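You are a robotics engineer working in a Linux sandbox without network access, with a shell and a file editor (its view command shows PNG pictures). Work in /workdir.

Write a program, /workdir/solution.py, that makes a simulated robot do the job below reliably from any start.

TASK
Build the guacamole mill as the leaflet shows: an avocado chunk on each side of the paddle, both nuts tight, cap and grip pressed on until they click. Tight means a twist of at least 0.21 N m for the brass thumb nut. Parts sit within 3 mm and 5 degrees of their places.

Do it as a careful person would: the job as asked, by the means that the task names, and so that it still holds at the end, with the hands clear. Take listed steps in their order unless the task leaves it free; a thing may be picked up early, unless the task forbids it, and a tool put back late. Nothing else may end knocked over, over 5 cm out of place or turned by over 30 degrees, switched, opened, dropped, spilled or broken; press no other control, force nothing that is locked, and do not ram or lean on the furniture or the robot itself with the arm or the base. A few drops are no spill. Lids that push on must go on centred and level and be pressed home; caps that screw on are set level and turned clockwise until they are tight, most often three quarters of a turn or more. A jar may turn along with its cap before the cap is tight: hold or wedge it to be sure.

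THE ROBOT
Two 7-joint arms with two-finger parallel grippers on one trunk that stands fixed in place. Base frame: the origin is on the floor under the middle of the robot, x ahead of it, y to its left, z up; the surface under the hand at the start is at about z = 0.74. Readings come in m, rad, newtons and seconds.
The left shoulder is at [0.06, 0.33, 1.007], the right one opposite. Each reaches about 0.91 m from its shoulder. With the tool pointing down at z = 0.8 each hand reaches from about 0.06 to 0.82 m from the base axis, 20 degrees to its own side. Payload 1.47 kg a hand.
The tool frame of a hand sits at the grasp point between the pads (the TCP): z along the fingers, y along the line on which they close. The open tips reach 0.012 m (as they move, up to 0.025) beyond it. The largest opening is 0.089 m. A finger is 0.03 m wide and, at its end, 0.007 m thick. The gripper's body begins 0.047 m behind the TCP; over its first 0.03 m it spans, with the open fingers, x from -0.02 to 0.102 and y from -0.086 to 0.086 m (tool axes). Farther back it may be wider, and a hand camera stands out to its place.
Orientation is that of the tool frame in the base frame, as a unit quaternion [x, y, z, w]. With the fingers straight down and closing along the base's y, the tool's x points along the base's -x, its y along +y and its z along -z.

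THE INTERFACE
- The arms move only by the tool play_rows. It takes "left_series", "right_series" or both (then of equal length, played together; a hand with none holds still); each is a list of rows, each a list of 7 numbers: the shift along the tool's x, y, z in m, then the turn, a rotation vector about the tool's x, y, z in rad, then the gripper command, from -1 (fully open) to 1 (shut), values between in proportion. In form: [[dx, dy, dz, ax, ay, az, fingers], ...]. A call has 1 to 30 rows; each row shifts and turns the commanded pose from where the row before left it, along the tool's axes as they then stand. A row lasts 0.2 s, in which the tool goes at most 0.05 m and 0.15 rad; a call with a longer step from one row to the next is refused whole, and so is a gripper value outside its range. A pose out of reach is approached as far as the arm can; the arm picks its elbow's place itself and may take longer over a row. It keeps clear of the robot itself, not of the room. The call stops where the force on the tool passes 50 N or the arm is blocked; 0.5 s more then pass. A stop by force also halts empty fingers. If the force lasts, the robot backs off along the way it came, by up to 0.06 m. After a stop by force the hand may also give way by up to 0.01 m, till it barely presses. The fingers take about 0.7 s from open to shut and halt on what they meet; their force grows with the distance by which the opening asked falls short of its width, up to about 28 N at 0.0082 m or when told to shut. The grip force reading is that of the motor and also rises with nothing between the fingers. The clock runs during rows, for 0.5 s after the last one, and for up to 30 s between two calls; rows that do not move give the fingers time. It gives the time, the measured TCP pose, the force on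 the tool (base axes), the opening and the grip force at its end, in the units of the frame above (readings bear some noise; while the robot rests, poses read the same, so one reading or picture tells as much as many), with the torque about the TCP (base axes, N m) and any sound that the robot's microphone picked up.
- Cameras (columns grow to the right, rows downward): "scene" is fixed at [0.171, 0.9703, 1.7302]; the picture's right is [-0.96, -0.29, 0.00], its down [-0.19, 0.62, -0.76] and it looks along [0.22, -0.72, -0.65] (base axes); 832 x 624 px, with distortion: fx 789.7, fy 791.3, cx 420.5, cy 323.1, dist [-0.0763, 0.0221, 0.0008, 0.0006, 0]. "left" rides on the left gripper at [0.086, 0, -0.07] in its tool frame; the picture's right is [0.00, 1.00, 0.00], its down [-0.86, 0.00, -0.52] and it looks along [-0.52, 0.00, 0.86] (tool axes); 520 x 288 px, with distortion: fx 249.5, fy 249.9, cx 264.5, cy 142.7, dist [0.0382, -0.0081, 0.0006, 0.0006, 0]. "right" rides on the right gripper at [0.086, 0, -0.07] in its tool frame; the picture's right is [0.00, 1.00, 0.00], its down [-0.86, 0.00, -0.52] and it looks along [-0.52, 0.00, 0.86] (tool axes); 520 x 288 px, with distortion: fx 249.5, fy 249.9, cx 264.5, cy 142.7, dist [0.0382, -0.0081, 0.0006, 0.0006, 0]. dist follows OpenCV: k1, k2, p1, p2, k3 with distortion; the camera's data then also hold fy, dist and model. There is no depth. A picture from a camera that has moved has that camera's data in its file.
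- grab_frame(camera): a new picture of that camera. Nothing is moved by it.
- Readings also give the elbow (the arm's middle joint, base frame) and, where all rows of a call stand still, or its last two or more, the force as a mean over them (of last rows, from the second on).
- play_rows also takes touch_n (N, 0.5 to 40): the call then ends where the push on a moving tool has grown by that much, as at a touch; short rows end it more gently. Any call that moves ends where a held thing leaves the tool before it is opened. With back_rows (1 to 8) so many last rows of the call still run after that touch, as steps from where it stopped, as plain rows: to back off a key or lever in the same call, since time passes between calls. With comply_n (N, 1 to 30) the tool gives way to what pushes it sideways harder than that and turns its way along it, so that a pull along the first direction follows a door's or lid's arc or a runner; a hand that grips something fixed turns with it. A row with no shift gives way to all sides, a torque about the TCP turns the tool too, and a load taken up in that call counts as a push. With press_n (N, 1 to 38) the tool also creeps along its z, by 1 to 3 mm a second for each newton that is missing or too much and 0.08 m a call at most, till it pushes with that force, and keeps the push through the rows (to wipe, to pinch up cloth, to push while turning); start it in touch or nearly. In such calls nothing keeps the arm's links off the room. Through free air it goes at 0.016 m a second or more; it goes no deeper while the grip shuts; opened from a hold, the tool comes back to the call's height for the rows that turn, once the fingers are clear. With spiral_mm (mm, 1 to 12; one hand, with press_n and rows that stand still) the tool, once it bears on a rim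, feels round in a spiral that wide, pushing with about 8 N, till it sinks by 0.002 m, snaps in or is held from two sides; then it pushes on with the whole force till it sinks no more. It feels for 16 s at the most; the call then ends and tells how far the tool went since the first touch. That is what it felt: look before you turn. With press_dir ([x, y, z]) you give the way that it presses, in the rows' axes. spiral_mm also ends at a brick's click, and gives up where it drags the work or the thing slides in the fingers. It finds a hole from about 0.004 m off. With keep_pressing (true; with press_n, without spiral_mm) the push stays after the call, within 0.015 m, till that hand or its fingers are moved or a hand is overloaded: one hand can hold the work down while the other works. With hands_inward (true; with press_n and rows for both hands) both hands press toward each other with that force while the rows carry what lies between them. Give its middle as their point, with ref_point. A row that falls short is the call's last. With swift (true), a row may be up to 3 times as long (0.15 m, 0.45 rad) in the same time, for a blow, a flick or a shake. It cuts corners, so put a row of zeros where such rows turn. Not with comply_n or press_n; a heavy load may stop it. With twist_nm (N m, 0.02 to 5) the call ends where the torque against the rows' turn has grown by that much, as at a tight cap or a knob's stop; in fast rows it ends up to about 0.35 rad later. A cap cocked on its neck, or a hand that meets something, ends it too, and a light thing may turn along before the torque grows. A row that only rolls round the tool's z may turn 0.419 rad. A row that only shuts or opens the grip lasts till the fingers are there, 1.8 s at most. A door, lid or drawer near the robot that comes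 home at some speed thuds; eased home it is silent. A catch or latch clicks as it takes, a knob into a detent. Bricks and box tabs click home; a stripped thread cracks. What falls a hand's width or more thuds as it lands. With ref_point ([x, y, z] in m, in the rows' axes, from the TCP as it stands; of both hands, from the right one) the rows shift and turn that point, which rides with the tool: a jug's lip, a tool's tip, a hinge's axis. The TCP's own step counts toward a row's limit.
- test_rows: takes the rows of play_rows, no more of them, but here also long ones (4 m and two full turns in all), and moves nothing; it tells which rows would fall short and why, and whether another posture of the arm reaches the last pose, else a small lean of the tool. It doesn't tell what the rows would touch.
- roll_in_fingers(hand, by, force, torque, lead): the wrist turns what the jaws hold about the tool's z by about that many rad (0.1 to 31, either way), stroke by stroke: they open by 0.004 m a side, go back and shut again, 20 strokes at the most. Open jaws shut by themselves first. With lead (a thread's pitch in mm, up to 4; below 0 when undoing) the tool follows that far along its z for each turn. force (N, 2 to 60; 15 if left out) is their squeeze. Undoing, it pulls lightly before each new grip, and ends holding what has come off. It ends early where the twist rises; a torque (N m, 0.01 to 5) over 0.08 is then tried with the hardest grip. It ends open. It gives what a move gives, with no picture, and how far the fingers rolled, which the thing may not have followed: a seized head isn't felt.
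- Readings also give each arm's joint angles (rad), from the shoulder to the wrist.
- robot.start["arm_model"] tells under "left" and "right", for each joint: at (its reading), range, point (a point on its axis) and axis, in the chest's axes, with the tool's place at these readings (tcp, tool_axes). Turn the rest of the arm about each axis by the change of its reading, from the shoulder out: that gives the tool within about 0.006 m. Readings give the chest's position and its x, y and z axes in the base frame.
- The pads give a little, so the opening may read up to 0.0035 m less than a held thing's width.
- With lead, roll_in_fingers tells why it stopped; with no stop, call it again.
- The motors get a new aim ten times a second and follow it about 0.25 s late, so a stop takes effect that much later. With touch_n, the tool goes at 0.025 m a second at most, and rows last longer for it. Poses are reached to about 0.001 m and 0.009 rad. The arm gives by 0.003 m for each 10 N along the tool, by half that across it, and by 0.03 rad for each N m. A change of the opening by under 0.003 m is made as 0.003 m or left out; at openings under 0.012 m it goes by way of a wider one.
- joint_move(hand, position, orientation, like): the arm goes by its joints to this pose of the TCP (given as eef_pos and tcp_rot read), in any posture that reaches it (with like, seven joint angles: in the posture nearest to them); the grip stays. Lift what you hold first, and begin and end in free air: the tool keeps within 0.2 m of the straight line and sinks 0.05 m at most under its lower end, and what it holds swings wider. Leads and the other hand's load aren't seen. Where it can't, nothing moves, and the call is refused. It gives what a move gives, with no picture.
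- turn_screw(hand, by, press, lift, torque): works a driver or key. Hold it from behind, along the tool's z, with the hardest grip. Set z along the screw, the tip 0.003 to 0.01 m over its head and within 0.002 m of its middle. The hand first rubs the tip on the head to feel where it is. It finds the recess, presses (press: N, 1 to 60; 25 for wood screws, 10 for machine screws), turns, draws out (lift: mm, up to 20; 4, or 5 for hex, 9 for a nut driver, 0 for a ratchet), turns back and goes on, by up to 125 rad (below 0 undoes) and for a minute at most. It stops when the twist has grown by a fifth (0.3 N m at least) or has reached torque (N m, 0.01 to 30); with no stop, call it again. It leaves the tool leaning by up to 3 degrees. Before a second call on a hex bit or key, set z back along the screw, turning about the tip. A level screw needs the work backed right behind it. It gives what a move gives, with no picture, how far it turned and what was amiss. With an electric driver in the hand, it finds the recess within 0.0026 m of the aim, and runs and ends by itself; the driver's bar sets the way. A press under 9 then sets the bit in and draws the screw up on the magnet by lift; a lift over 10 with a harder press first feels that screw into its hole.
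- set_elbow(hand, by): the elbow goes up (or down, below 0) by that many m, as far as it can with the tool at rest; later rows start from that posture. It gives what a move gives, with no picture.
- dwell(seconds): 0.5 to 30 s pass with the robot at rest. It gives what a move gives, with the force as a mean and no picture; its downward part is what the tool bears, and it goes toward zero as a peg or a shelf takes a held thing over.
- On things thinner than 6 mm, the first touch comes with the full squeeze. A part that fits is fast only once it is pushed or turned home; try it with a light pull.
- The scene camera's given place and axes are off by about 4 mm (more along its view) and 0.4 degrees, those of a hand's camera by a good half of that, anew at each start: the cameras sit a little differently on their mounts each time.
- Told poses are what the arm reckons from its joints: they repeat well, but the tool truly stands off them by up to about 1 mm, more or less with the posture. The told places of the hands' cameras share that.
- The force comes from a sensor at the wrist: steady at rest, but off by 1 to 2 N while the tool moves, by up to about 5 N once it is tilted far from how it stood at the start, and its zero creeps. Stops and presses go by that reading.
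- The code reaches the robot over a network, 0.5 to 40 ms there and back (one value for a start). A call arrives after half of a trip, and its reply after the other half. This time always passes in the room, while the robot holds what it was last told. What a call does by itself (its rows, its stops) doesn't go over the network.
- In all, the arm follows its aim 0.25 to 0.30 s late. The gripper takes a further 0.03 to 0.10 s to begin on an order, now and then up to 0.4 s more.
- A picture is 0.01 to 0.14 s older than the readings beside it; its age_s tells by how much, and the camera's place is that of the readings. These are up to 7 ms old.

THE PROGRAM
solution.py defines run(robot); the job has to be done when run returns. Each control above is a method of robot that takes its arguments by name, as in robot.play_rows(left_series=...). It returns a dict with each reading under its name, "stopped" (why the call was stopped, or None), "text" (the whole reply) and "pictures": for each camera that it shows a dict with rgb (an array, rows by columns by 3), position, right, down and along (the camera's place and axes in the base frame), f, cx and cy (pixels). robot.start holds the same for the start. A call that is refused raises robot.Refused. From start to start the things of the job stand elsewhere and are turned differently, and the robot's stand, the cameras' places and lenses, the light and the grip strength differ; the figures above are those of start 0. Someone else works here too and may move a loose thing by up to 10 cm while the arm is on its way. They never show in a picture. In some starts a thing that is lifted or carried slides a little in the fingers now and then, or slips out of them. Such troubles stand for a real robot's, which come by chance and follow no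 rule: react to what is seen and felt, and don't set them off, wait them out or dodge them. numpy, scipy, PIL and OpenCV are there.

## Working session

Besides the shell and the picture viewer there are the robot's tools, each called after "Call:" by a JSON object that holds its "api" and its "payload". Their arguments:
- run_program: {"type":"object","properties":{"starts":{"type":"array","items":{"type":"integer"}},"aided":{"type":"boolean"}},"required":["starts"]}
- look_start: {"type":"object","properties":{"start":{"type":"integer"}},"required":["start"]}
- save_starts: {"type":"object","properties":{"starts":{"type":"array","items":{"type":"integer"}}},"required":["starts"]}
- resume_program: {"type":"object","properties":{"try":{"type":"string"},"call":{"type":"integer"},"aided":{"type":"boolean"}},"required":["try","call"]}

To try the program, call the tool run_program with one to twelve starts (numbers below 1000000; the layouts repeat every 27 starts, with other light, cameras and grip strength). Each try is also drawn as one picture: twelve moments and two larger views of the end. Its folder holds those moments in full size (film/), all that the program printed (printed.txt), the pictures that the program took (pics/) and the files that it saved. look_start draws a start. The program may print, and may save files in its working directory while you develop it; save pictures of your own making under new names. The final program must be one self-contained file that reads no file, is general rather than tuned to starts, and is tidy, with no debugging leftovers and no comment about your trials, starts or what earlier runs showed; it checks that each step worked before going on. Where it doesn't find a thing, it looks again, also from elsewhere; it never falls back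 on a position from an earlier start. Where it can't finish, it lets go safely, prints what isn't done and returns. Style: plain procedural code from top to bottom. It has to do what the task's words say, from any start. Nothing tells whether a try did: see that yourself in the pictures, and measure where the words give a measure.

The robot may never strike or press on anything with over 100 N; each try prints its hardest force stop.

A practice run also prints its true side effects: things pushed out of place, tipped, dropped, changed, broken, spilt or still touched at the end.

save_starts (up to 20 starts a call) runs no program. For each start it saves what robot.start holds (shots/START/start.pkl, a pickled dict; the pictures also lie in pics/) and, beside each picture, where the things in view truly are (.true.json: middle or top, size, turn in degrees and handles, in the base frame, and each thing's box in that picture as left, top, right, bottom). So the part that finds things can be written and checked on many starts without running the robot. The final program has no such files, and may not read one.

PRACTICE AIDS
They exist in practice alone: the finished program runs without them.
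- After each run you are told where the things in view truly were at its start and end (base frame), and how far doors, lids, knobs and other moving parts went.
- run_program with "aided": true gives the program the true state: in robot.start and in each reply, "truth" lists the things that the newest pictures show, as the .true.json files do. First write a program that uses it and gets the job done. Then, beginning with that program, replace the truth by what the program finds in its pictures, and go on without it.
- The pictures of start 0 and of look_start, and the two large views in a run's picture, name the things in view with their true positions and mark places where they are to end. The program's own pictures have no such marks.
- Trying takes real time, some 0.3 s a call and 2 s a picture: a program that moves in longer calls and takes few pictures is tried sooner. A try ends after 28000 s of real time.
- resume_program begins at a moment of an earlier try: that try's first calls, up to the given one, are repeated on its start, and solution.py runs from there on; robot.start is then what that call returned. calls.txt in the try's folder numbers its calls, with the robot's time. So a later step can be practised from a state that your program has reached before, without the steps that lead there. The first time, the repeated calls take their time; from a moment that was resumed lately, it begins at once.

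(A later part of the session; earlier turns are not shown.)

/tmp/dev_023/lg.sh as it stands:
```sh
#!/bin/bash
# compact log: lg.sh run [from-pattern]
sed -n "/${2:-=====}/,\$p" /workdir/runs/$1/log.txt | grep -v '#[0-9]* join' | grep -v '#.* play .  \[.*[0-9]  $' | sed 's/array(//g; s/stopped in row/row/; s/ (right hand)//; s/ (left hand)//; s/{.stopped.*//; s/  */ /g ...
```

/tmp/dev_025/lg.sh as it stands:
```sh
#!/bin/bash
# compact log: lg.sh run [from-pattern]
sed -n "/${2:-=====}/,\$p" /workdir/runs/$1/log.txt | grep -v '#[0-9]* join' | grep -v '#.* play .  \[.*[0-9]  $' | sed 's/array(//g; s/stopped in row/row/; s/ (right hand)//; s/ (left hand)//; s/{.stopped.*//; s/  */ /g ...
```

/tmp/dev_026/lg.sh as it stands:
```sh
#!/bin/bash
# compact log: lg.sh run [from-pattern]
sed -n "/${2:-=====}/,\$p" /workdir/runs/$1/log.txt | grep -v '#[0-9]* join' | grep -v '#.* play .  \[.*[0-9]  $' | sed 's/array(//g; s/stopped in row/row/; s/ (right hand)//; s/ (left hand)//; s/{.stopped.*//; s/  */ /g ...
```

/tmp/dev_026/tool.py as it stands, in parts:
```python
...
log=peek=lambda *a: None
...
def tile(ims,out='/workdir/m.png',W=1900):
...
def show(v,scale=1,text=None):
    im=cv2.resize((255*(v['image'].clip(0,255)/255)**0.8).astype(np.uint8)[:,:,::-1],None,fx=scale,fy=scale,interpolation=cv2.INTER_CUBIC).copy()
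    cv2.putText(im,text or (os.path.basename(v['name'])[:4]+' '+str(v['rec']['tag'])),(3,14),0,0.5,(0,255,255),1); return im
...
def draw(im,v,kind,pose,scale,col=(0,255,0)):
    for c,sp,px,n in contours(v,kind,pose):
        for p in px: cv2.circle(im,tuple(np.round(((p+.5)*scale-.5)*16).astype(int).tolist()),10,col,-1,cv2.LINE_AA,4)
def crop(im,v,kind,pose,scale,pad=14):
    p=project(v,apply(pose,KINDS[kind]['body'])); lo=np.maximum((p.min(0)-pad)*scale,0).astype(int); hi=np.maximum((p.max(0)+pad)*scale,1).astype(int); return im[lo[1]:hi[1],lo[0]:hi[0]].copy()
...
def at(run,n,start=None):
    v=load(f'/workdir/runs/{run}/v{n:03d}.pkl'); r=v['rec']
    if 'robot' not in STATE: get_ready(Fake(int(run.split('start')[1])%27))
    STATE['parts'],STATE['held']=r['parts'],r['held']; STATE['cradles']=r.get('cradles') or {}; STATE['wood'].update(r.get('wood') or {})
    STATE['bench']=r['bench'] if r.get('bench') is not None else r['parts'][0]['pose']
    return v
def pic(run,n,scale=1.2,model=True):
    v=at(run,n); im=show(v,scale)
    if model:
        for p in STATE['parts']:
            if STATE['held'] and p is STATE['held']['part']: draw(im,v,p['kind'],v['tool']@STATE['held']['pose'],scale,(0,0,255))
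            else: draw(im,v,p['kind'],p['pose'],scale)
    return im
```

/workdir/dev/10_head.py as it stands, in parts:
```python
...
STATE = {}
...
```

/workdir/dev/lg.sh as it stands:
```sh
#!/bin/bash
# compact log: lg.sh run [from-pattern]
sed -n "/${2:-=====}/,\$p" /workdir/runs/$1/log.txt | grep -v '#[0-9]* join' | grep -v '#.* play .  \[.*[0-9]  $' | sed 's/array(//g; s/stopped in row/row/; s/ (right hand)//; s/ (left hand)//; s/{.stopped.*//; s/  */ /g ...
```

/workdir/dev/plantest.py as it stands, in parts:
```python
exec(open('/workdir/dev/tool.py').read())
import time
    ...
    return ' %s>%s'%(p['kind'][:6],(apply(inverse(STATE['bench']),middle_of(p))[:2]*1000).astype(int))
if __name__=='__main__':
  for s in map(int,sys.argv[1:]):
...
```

```bash
cd /workdir; W=200 dev/lg.sh 026_start113 '===== crank' | grep -v ' line \|#.* look' | cut -c1-150 | sed -n '151,200p' | grep -v 'peck.*xx'; cat > /tmp/c1.py <<'E'
exec(open('/workdir/dev/tool.py').read())
import re
def looks(run,a,b):
    return [int(m[1]) for m in re.finditer(r'#(\d+) look',open(f'runs/{run}/log.txt').read()) if a<=int(m[1])<=b]
def zoom(run,n,kind,scale=3,pad=30,model=True):
    v=at(run,n); im=show(v,scale); H=STATE['held']
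    P=[(v['tool']@H['pose'] if H and p is H['part'] else p['pose']) for p in STATE['parts'] if p['kind']==kind]
    if model:
        for p in P: draw(im,v,kind,p,scale)
    c=crop(im,v,kind,P[0],scale,pad); cv2.putText(c,str(n),(3,14),0,0.5,(0,255,255),1); return c
if __name__=='__main__':
    run='026_start113'
    print(looks(run,578,780))
    ims=[zoom(run,n,'crank',2,20) for n in (586,591,595,651,679)]
    tile(ims+[pic(run,n,1.2) for n in (595,679)])
    for n in (595,679): print([(t['name'],t['centre'],t['yaw'],t['tilt']) for t in at(run,n)['rec']['truth'] if 'crank' in t['name'] or 'paddle' in t['name']], STATE['held']['seat']['pose'][:3,3], (at(run,n)['tool']@STATE['held']['pose'])[:3,3])
E
python3 /tmp/c1.py
```

```text
1656.8 peck [1.2 0. 0. ] [ 0.4139 -0.3787 0. ] -0.1 [0.2 2.4 6.8]
1658.6 peck [-0.3 0.9 0. ] [-0.4948 0.5762 0. ] -0.3 [0.1 0.2 5.7]
1660.3 peck [0.6 0.9 0. ] [0.3577 0.5677 0. ] 0.0 [-0.5 1. 6.8]
1662.1 peck [-1.5 0. 0. ] [-1.368 -0.098 0. ] 0.4 [ 0. -0.2 6.4]
1664.1 peck [1.5 0. 0. ] [ 0.5219 -0.5983 0. ] 0.0 [0.2 2. 7. ]
1665.9 peck [-0.3 -1.2 0. ] [-0.3108 -1.0257 0. ] -0.1 [0.3 0.3 5.9]
1667.7 peck [ 1.5 -0.9 0. ] [ 0.6028 -1.4807 0. ] 0.0 [0.2 2.6 6.9]
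1669.5 peck [1.5 0.9 0. ] [ 0.4469 0.4479 -0. ] 0.0 [-0.5 1.9 6.9]
1671.5 peck [-1.5 0.9 0. ] [-1.8117 0.3441 0. ] -0.4 [-0.2 0.5 5.9]
1673.3 peck [-1.5 -1.2 0. ] [-1.481 -1.397 0. ] 0.4 [0.1 0.3 6.7]
1675.2 peck [1.5 0. 0. ] [ 0.6466 -0.5352 0. ] 0.0 [-0.2 2.2 6.7]
1677.0 peck [2.4 0. 0. ] [ 1.2259 -0.2053 0. ] 0.7 [0.1 2.2 6.6]
1679.0 peck [-2.4 -0.6 0. ] [-1.9957 -0.5274 -0. ] -0.4 [ 0.6 -1.1 4.1]
1680.8 peck [-0.9 1.5 0. ] [-0.1808 0.9546 -0. ] 0.7 [-1.2 -0.3 7.1]
1682.6 peck [1.5 0.9 0. ] [0.6309 0.3007 0. ] -0.1 [-0.2 2.7 6. ]
1684.4 peck [0.6 1.8 0. ] [ 0.4865 0.9933 -0. ] -0.0 [-1.9 0.5 7.7]
1686.3 peck [ 2.1 -0.9 0. ] [ 0.616 -1.1278 0. ] 0.5 [0.8 1.8 6.5]
1688.1 peck [2.4 0.3 0. ] [ 1.1259 -0.2043 0. ] 0.4 [-0.1 2.3 7.6]
1690.1 peck [-2.7 0.6 0. ] [-2.063 0.4089 0. ] -0.6 [-0.1 -0.8 5.5]
1691.9 peck [-1.2 1.2 0. ] [-1.2838 0.6656 -0. ] 0.3 [-0.6 0.2 5.6]
1693.9 peck [2.4 1.2 0. ] [1.0208 0.3152 0. ] 0.4 [0.3 2.9 7.5]
1695.9 peck [-0.6 -2.1 0. ] [-1.0424 -1.7827 0. ] -0.6 [0.7 0.1 6. ]
1697.7 peck [ 2.1 -0.9 0. ] [ 1.1406 -1.1402 0. ] -1.5 [1. 2.1 3.8]
1699.7 peck [-2.1 1.5 0. ] [-1.7193 1.4225 -0. ] 2.0 [ 0.2 -0.4 9.9]
1701.4 peck [-0.3 2.1 0. ] [-0.0761 1.3823 -0. ] 0.9 [-2.6 -0.4 8.3]
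1703.2 peck [1.5 1.8 0. ] [0.8595 0.6914 0. ] 0.4 [-1. 1.9 6.1]
1705.0 peck [ 3. -0.6 0. ] [ 3.7419 -0.0965 0. ] 2.2 [ 0.2 0.1 10.7]
1707.2 peck [-3. -0.3 0. ] [-2.198 -0.7966 -0. ] -2.6 [ 0.3 -1.3 2.7]
1709.2 peck [2.4 0.3 0. ] [ 1.7503 -0.1088 0. ] -1.7 [0.5 1.8 3.8]
1711.0 peck [ 1.8 -1.8 0. ] [ 1.6326 -1.9451 0. ] -1.8 [0.9 1.2 3.2]
1713.0 peck [2.4 1.2 0. ] [2.1596 0.7497 0. ] -2.0 [0.3 1.7 3.4]
1714.7 peck [1.5 1.8 0. ] [1.8833 0.7168 0. ] -2.1 [0.6 1.1 2.8]
1716.7 peck [ 0.3 -2.4 0. ] [ 1.0525 -2.3037 0. ] -2.3 [ 2.5 -0.1 3. ]
1718.7 peck [-3. 0.9 0. ] [-1.985 0.5013 -0. ] -3.0 [ 0.5 -1.5 3. ]
1720.1 #809 play r {'touch_n': 4} [ 0.4648 -0.0269 0.9886] F [0.6, -1.6, 2.2] T [0.2, 0.01, -0.04] w 0.0184 27.5 row 4: TOUCH 
1720.1 height 0.0041 [ 0.0004 -0.0001] True
1721.4 #810 play r {'touch_n': 4} [ 0.4643 -0.0269 0.9885] F [0.8, -1.7, 2.0] T [0.18, -0.01, -0.03] w 0.0184 28.3 row 4: TOUCH 
1721.4 height 0.004 [-0.0001 -0.0001] True
1722.6 #811 play r {'press_n': 13} [ 0.4648 -0.0267 0.9878] F [0.7, -2.1, 11.7] T [0.03, -0.05, -0.03] w 0.0184 27.6 
1723.8 #812 play r {'press_n': 20} [ 0.4651 -0.0264 0.9873] F [-1.0, -3.3, 19.2] T [0.01, -0.11, -0.04] w 0.0184 27.9 
1725.0 #813 play r {'press_n': 30} [ 0.4652 -0.0259 0.9864] F [-3.0, -4.2, 29.5] T [-0.18, -0.11, -0.08] w 0.0184 27.9 
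1725.0 SETBACK the cap does not click
1726.1 #816 play r {'touch_n': 6} [ 0.465 -0.0258 0.9875] F [0.4, -1.4, 3.6] T [0.12, 0.02, -0.04] w 0.0184 28.0 row 3: TOUCH 
1730.0 #817 play r {'touch_n': 12} [ 0.465 -0.027 0.9924] F [0.2, -0.7, 0.6] T [0.15, 0.01, -0.02] w 0.0184 27.9 
1733.2 #818 play r {'touch_n': 6} [ 0.4653 -0.0261 1.0414] F [0.1, -0.5, 0.3] T [0.13, 0.01, -0.03] w 0.0184 27.9 
1733.2 in hand 0.81 [ 0. -0. -0.0001] [-0.0086 -0.1336 -0.0024]
1733.2 in hand 0.83 [0.0003 0. 0.0001] [-0.0075 -2.5782 0.006 ]
1743.6 #823 play r {'touch_n': 4} [ 0.702 -0.4578 0.7701] F [-0.8, -0.5, 3.5] T [0.1, 0.06, -0.07] w 0.0184 28.0 
1747.5 ===== cap checkpoint 826 real 75822
1753.5 close look cap [(0.78, [ 0.6996, -0.4649, 0.7481]), 89)]
[578, 580, 586, 591, 596, 648, 649, 651, 663, 665, 670, 675, 680, 694, 696, 698, 700, 702, 708, 713, 719, 727, 729, 732, 735, 740, 744, 751, 753, 756, 761, 766]Traceback (most recent call last):
  File "/tmp/c1.py", line 14, in <module>
    ims=[zoom(run,n,'crank',2,20) for n in (586,591,595,651,679)]
         ~~~~^^^^^^^^^^^^^^^^^^^^
  File "/tmp/c1.py", line 6, in zoom
    v=at(run,n); im=show(v,scale); H=STATE['held']
  File "<string>", line 114, in at
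  File "<string>", line 38, in load
FileNotFoundError: [Errno 2] No such file or directory: '/workdir/runs/026_start113/v595.pkl'
```

```bash
cd /workdir; python3 - <<'E'
s=open('/tmp/c1.py').read(); s=s[:s.index("if __name__")]
open('/workdir/dev/z.py','w').write(s)
E
cat > /tmp/c2.py <<'E'
exec(open('/workdir/dev/z.py').read())
run='026_start113'
ims=[zoom(run,n,'crank',2.5,15) for n in (591,596,675,680)]
ims+=[zoom(run,n,'cap',4,25,False) for n in (696,698,700,702,719,727,729,732,735,744,751,753,766)]
tile(ims)
for n in (596,680): print([(t['name'],t['centre'],t['yaw'],t['tilt']) for t in at(run,n)['rec']['truth'] if 'crank' in t['name'] or 'paddle' in t['name']], STATE['held']['seat']['pose'][:3,3], (at(run,n)['tool']@STATE['held']['pose'])[:3,3])
for n in (696,702,719,727,729,732,735,744,751,753,766): print(n,[(t['centre'],t['yaw'],t['tilt']) for t in at(run,n)['rec']['truth'] if 'cap' in t['name']], [p['pose'][:3,2].round(2) for p in STATE['parts'] if p['kind']=='cap'])
E
python3 /tmp/c2.py
```

```text
[('mashing paddle', [0.466, -0.05, 0.914], -90.0, 1), ('black crank', [0.465, -0.081, 1.032], 90.0, 0)] [ 0.4646 -0.0501  0.9549] [ 0.4645 -0.0501  1.013 ]
[('mashing paddle', [0.466, -0.05, 0.914], -92.0, 1), ('black crank', [0.464, -0.081, 1.03], -90.0, 1)] [ 0.4646 -0.0506  0.9549] [ 0.4636 -0.0499  1.0126]
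696 [] [array([ 0.41, -0.91,  0.  ])]
702 [] [array([-0.19,  0.98, -0.  ])]
719 [] [array([0.97, 0.25, 0.01])]
727 [] [array([-0., -1.,  0.])]
729 [] [array([-1.  ,  0.04, -0.  ])]
732 [] [array([ 1.  , -0.05,  0.  ])]
735 [] [array([0., 0., 1.])]
744 [] [array([-0.,  0.,  1.])]
751 [] [array([0., 0., 1.])]
753 [] [array([0.44, 0.9 , 0.  ])]
766 [] [array([0.19, 0.98, 0.01])]
```

View /workdir/m.png

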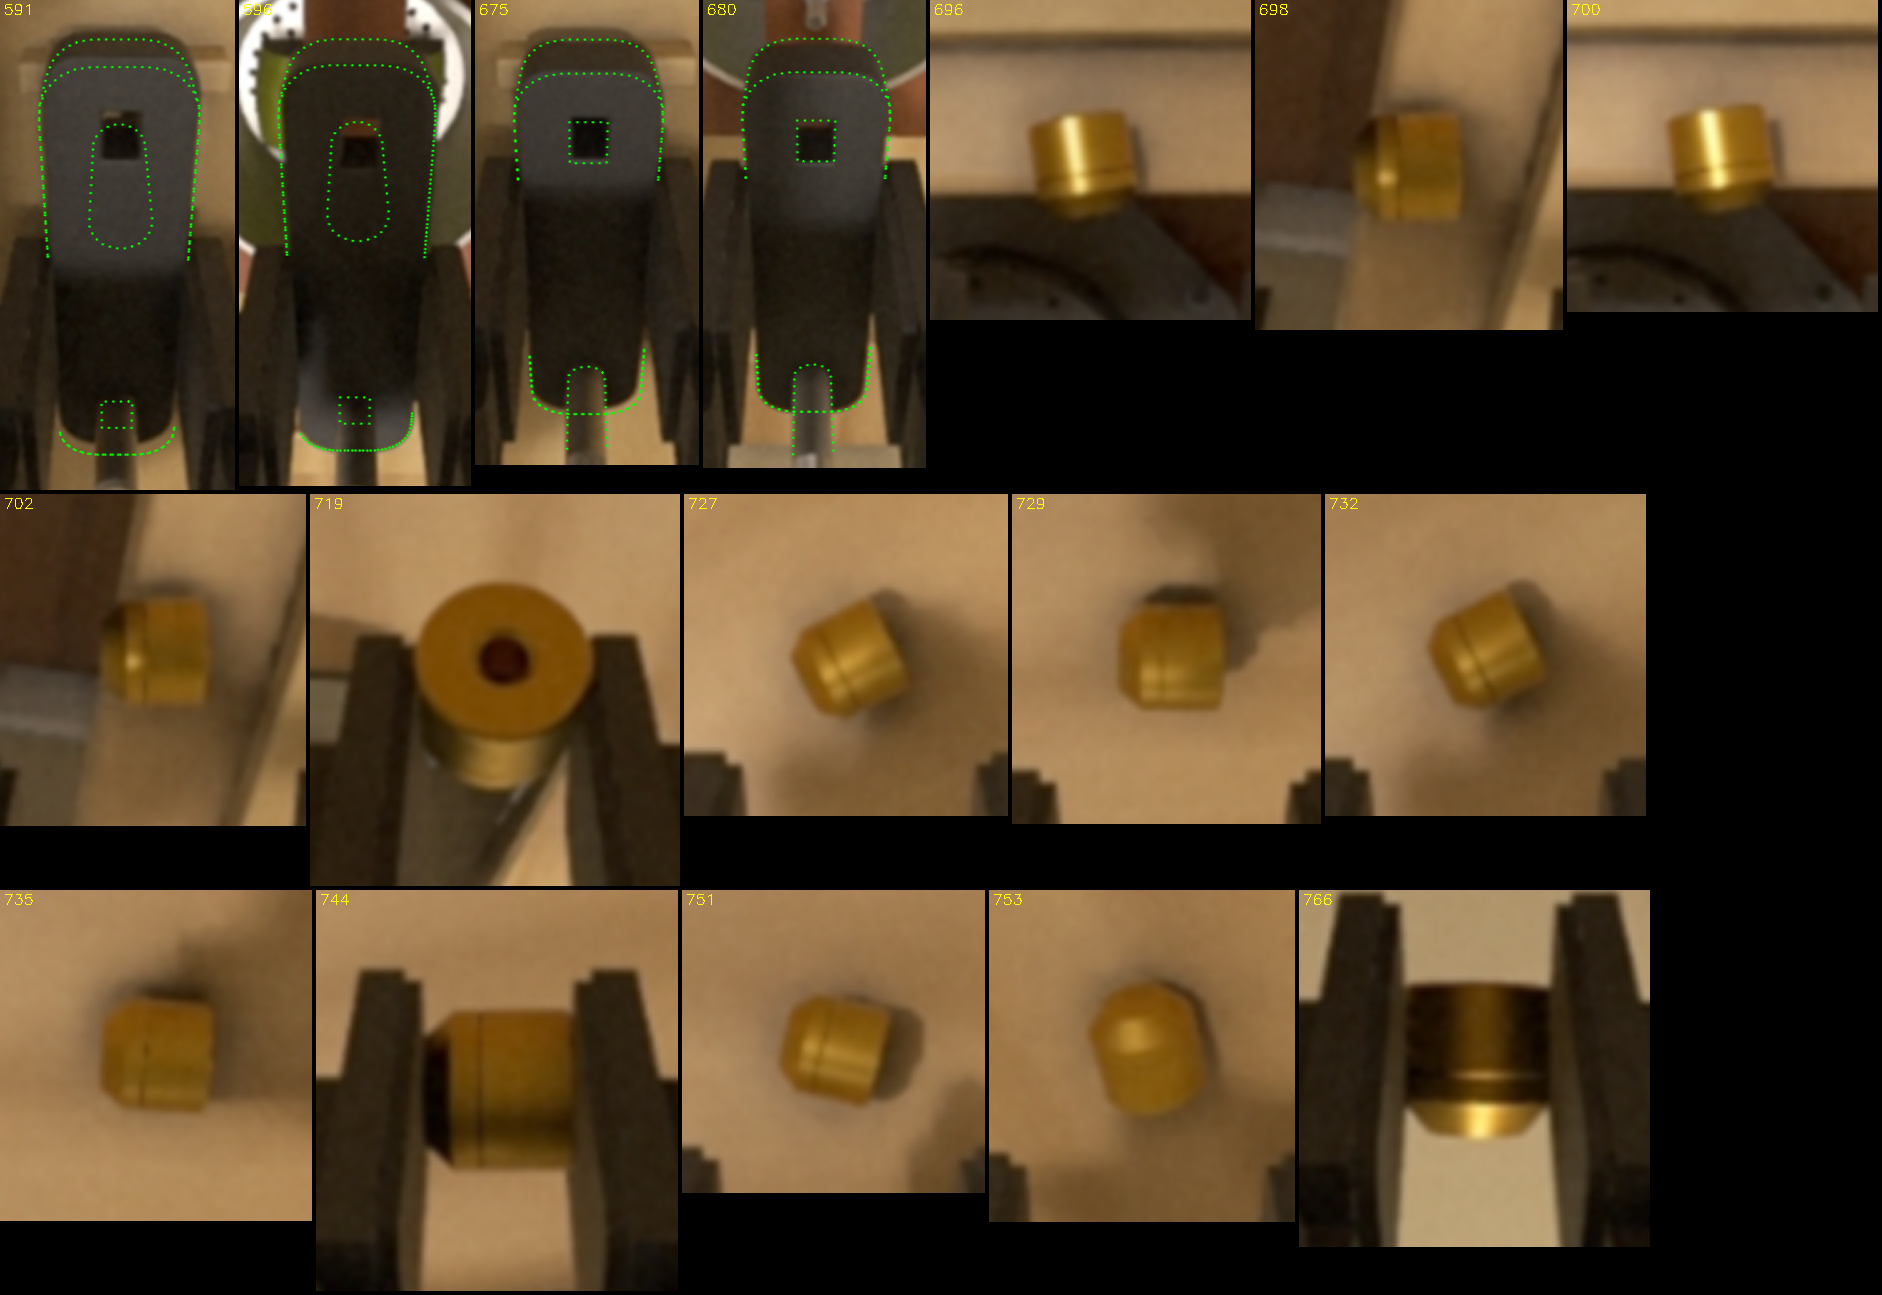

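```bash
cd /workdir; W=200 dev/lg.sh 026_start140 '===== cap' | grep -v ' line \|peck \|touch_n.: 8\|measure' | cut -c1-135 | head -120
```

```text
1272.7 ===== cap checkpoint 587 real 74593
1274.9 #589 look right
1274.9 close look cap [(0.73, [ 0.2162, -0.0955, 0.7491]), 90)]
1282.2 #592 look right
1282.2 close look cap [(0.73, [ 0.2163, -0.0955, 0.7491]), 90)]
1282.2 hole cap top shows True 0.27 39
1282.2 plan left 6.81 0.040999999999999995 tool lean 45
1289.2 #595 look left
1293.3 #598 look left
1293.3 hover cap 0.93 [-0. -0.0001 0.0001] 90
1296.2 #600 play l {'touch_n': 4} [ 0.2081 -0.0972 0.7912] F [0.2, -0.7, 0.7] T [0.07, 0.09, 0.08] w 0.0409 0.0 
1298.1 #601 play l {'touch_n': 4} [ 0.2085 -0.0973 0.7715] F [0.3, -0.9, 0.5] T [0.09, 0.08, 0.1] w 0.0409 0.1 
1299.2 #603 look left
1299.2 in hand 0.7 [-0.0003 0.0002 -0. ] [0.0542 0.0267 0.0739]
1307.7 #608 look left
1307.7 in hand 0.72 [-0. 0.0001 -0.0002] [-0.0697 -0.1785 0.0588]
1307.7 in hand 0.72 [0.0001 0.0002 0. ] [-0.0672 -1.9519 0.089 ]
1316.5 #613 play l {'touch_n': 4} [ 0.4818 -0.0338 0.9883] F [-0.9, 0.3, 1.1] T [0.01, -0.04, 0.04] w 0.0188 28.8 row 12: TOUCH 
1316.5 height 0.0025 [0.0002 0.0009] True
1317.7 #614 play l {'press_n': 13} [ 0.4821 -0.0341 0.9875] F [-2.2, 1.6, 11.4] T [-0.04, 0.13, 0.0] w 0.0188 28.0 
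1318.8 #615 play l {'press_n': 20} [ 0.4825 -0.0342 0.9871] F [-4.9, 3.9, 19.9] T [0.0, 0.23, -0.05] w 0.0188 27.7 
1319.9 #616 play l {'press_n': 30} [ 0.4824 -0.0338 0.9867] F [-4.8, 4.2, 28.7] T [-0.04, 0.4, -0.08] w 0.0188 27.9 
1319.9 SETBACK the cap does not click
1319.9 #617 look right
1319.9 #618 look left
1320.9 #619 play l {'touch_n': 6} [ 0.4822 -0.0339 0.9876] F [-1.7, 0.9, 2.0] T [0.01, 0.01, 0.01] w 0.0188 28.2 row 2: TOUCH 
1324.8 #620 play l {'touch_n': 12} [ 0.4823 -0.0339 0.9924] F [-0.5, 0.4, -0.1] T [-0.05, -0.04, 0.07] w 0.0188 28.1 
1327.9 #621 play l {'touch_n': 6} [ 0.4815 -0.0339 1.0442] F [-0.7, 0.1, -0.3] T [-0.01, -0.07, 0.05] w 0.0188 27.6 
1327.9 #622 look left
1327.9 in hand 0.68 [-0. 0.0001 -0. ] [-0.06 -0.1605 0.0439]
1327.9 in hand 0.71 [0.0001 0.0001 0.0001] [-0.0522 -1.3998 0.047 ]
1337.2 #626 play l {'touch_n': 4} [ 0.2085 -0.0965 0.7719] F [0.2, -0.9, 0.2] T [0.09, 0.07, 0.1] w 0.0188 28.0 
1340.8 ===== cap checkpoint 629 real 74750
1349.1 #633 look right
1349.1 close look cap [(1.0, [ 0.2164, -0.0957, 0.7496]), 90)]
1356.5 #636 look right
1356.5 close look cap [(1.0, [ 0.2164, -0.0957, 0.7496]), 90)]
1356.5 hole cap top shows False 0.29 35
1356.5 plan left 7.73 0.040999999999999995 tool lean 45
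1362.9 #639 look left
1366.6 #642 look left
1366.6 hover cap 0.84 [-0.0008 -0.0006 -0. ] 90
1369.5 #644 play l {'touch_n': 4} [ 0.2087 -0.098 0.791 ] F [0.3, -1.1, 0.6] T [0.1, 0.09, 0.12] w 0.0412 0.1 
1371.4 #645 play l {'touch_n': 4} [ 0.2084 -0.0981 0.7709] F [-0.1, -1.2, 0.5] T [0.12, 0.04, 0.12] w 0.0412 0.0 
1372.5 #647 look left
1372.5 in hand 0.73 [ 0.0003 0.0002 -0.0002] [ 0.0399 -0.0344 0.0014]
1380.3 #652 look left
1380.3 in hand 0.88 [ 0. 0. -0.] [-0.0226 -0.029 0.0146]
1380.3 in hand 0.88 [ 0.0002 0.0001 -0. ] [-0.0248 -0.4152 0.0271]
1387.5 #657 play l {'touch_n': 4} [ 0.4659 -0.0276 0.9934] F [-0.6, 0.5, 1.5] T [0.1, -0.02, 0.03] w 0.0185 27.7 row 7: TOUCH 
1387.5 height 0.0086 [-0.0003 0.0017] True
1388.9 #658 play l {'touch_n': 4} [ 0.4658 -0.0279 0.9933] F [-1.0, 1.4, 1.7] T [0.2, 0.01, 0.01] w 0.0185 27.7 row 4: TOUCH 
1388.9 height 0.0085 [-0.0004 0.0014] True
1429.5 #681 play l {'touch_n': 4} [ 0.4651 -0.0278 0.9903] F [0.0, -0.6, 1.5] T [0.1, -0.04, 0.03] w 0.0185 27.9 row 4: TOUCH 
1429.5 height 0.0056 [0.0002 0.0001] True
1431.0 #682 play l {'touch_n': 4} [ 0.4657 -0.0279 0.9904] F [0.0, -0.3, 1.6] T [0.08, -0.04, 0.02] w 0.0185 28.0 row 5: TOUCH 
1431.0 height 0.0056 [0.0007 0.0001] True
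1434.9 #683 play l {'touch_n': 12} [ 0.466 -0.0278 0.9898] F [0.2, 0.1, 7.4] T [0.01, -0.1, 0.04] w 0.0185 27.8 
1436.2 #684 play l {'touch_n': 4} [ 0.4653 -0.0279 0.99 ] F [0.6, 0.1, 2.6] T [0.07, 0.0, -0.03] w 0.0185 27.6 row 4: TOUCH 
1436.2 height 0.0052 [0.0004 0. ] True
1440.2 #685 play l {'touch_n': 12} [ 0.4664 -0.0279 0.9894] F [0.5, 0.3, 8.7] T [-0.03, -0.09, 0.02] w 0.0185 27.7 
1441.5 #686 play l {'touch_n': 4} [ 0.4657 -0.0274 0.9896] F [0.3, 0.1, 2.5] T [0.06, -0.05, 0.01] w 0.0185 28.1 row 4: TOUCH 
1441.5 height 0.0048 [0.0007 0.0006] True
1445.5 #687 play l {'touch_n': 12} [ 0.466 -0.0278 0.9894] F [0.5, 0.4, 8.7] T [-0.04, -0.1, 0.03] w 0.0185 28.3 
1446.8 #688 play l {'touch_n': 4} [ 0.4656 -0.028 0.9899] F [0.2, -0.2, 2.8] T [0.07, -0.06, 0.02] w 0.0185 27.8 row 4: TOUCH 
1446.8 height 0.0053 [ 0.0005 -0.0002] True
1450.7 #689 play l {'touch_n': 12} [ 0.4662 -0.0277 0.9894] F [0.5, 0.4, 9.2] T [-0.02, -0.06, 0.0] w 0.0185 27.9 
1450.7 SETBACK the cap does not go into its place
1450.7 #690 look right
1450.7 #691 look left
1454.1 #692 play l {'touch_n': 6} [ 0.4646 -0.0278 1.0369] F [-0.3, -0.3, -0.1] T [0.06, -0.02, 0.01] w 0.0185 28.2 
1454.1 #693 look left
1454.1 in hand 0.83 [0. 0. 0.0001] [-0.0018 -0.0219 0.0086]
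1454.1 in hand 0.83 [0.0001 0.0001 0.0001] [-0.0067 -0.0139 0.0265]
1463.7 #697 play l {'touch_n': 4} [ 0.2089 -0.0974 0.7711] F [0.5, -0.7, 0.8] T [0.07, 0.08, 0.08] w 0.0185 28.1 row 11: TOUCH 
1467.2 ===== cap checkpoint 700 real 75168
1475.5 #704 look right
1475.5 close look cap [(1.0, [ 0.2159, -0.0962, 0.7496]), 90)]
1482.9 #707 look right
1482.9 close look cap [(1.0, [ 0.2159, -0.0962, 0.7496]), 90)]
1482.9 hole cap top shows False 0.22 43
1482.9 plan left 8.45 0.040999999999999995 tool lean 30
1489.1 #710 look left
1492.2 #713 look left
1492.2 hover cap 0.94 [ 0.0002 0.0002 -0.0001] 90
1495.1 #715 play l {'touch_n': 4} [ 0.2163 -0.0961 0.7915] F [0.0, -0.9, 0.9] T [0.09, 0.07, 0.06] w 0.0417 0.1 
1497.0 #716 play l {'touch_n': 4} [ 0.2163 -0.0959 0.7716] F [-0.1, -0.8, 0.9] T [0.09, 0.06, 0.06] w 0.0417 0.1 
1498.1 #718 look left
1498.1 in hand 0.83 [-0. 0.0001 -0.0001] [ 0.0175 -0.0423 0.0342]
1508.3 #724 look left
1508.3 in hand 0.84 [ 0. -0. -0.0001] [ 0.0226 -0.123 -0.0198]
1508.3 in hand 0.86 [-0. -0. -0.0003] [ 0.0061 -1.5453 -0.0175]
1515.0 #729 play l {'touch_n': 4} [ 0.4664 -0.0288 0.9937] F [0.7, -0.2, 2.0] T [0.08, 0.02, -0.03] w 0.0185 27.7 row 4: TOUCH 
1515.0 height 0.0158 [0.0002 0.0003] True
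1516.2 #730 play l {'touch_n': 4} [ 0.4666 -0.0286 0.9937] F [0.5, -0.4, 2.4] T [0.13, 0.01, -0.03] w 0.0185 28.3 row 4: TOUCH 
1516.2 height 0.0158 [0.0004 0.0005] True
1520.1 #731 play l {'touch_n': 12} [ 0.467 -0.029 0.9932] F [-0.3, 0.9, 10.1] T [0.0, 0.04, 0.02] w 0.0185 28.2 
1521.5 #732 play l {'touch_n': 4} [ 0.4661 -0.0289 0.9934] F [0.5, 0.0, 2.3] T [0.11, 0.04, -0.06] w 0.0185 27.9 row 4: TOUCH 
1521.5 height 0.0156 [-0.0001 0.0002] True
1525.4 #733 play l {'touch_n': 12} [ 0.468 -0.0291 0.9933] F [-0.3, 0.6, 10.1] T [0.01, 0.04, 0.02] w 0.0185 28.1 
1526.7 #734 play l {'touch_n': 4} [ 0.4672 -0.0292 0.9934] F [-0.2, 0.0, 2.5] T [0.11, -0.02, 0.04] w 0.0185 27.9 row 4: TOUCH 
1526.7 height 0.0156 [ 0.0009 -0.0002] True
1530.6 #735 play l {'touch_n': 12} [ 0.4671 -0.029 0.9931] F [0.3, 1.1, 10.5] T [0.07, 0.07, -0.04] w 0.0185 27.6 
1531.9 #736 play l {'touch_n': 4} [ 0.4666 -0.0293 0.9935] F [-0.5, -0.1, 2.8] T [0.15, -0.02, 0.05] w 0.0185 27.6 row 4: TOUCH 
1531.9 height 0.0156 [ 0.0003 -0.0002] True
1535.8 #737 play l {'touch_n': 12} [ 0.4674 -0.029 0.9933] F [-0.3, 1.0, 10.0] T [0.0, 0.04, 0.02] w 0.0185 28.0 
1535.8 SETBACK the cap does not go into its place
1535.8 #738 look right
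1535.8 #739 look left
1538.6 #740 play l {'touch_n': 6} [ 0.466 -0.0297 1.0289] F [0.0, -0.2, 0.3] T [0.1, 0.02, -0.01] w 0.0185 27.4 
1538.6 #741 look left
1538.6 in hand 0.87 [ 0. -0. -0.] [ 0.0044 -0.1301 -0.0068]
1538.6 in hand 0.85 [-0.0001 0. -0.0001] [-0.0128 -1.1322 0.0061]
1556.1 #748 play l {'touch_n': 4} [ 0.2136 -0.096 0.7719] F [0.2, -0.9, 1.0] T [0.11, 0.08, 0.07] w 0.0185 27.8 row 9: TOUCH 
1559.7 ===== cap checkpoint 751 real 75421
1568.0 #755 look right
1568.0 close look cap [(1.0, [ 0.2136, -0.0959, 0.7495]), 90)]
1575.5 #758 look right
1575.5 close look cap [(1.0, [ 0.2136, -0.0959, 0.7495]), 90)]
1575.5 hole cap top shows False 0.24 42
```

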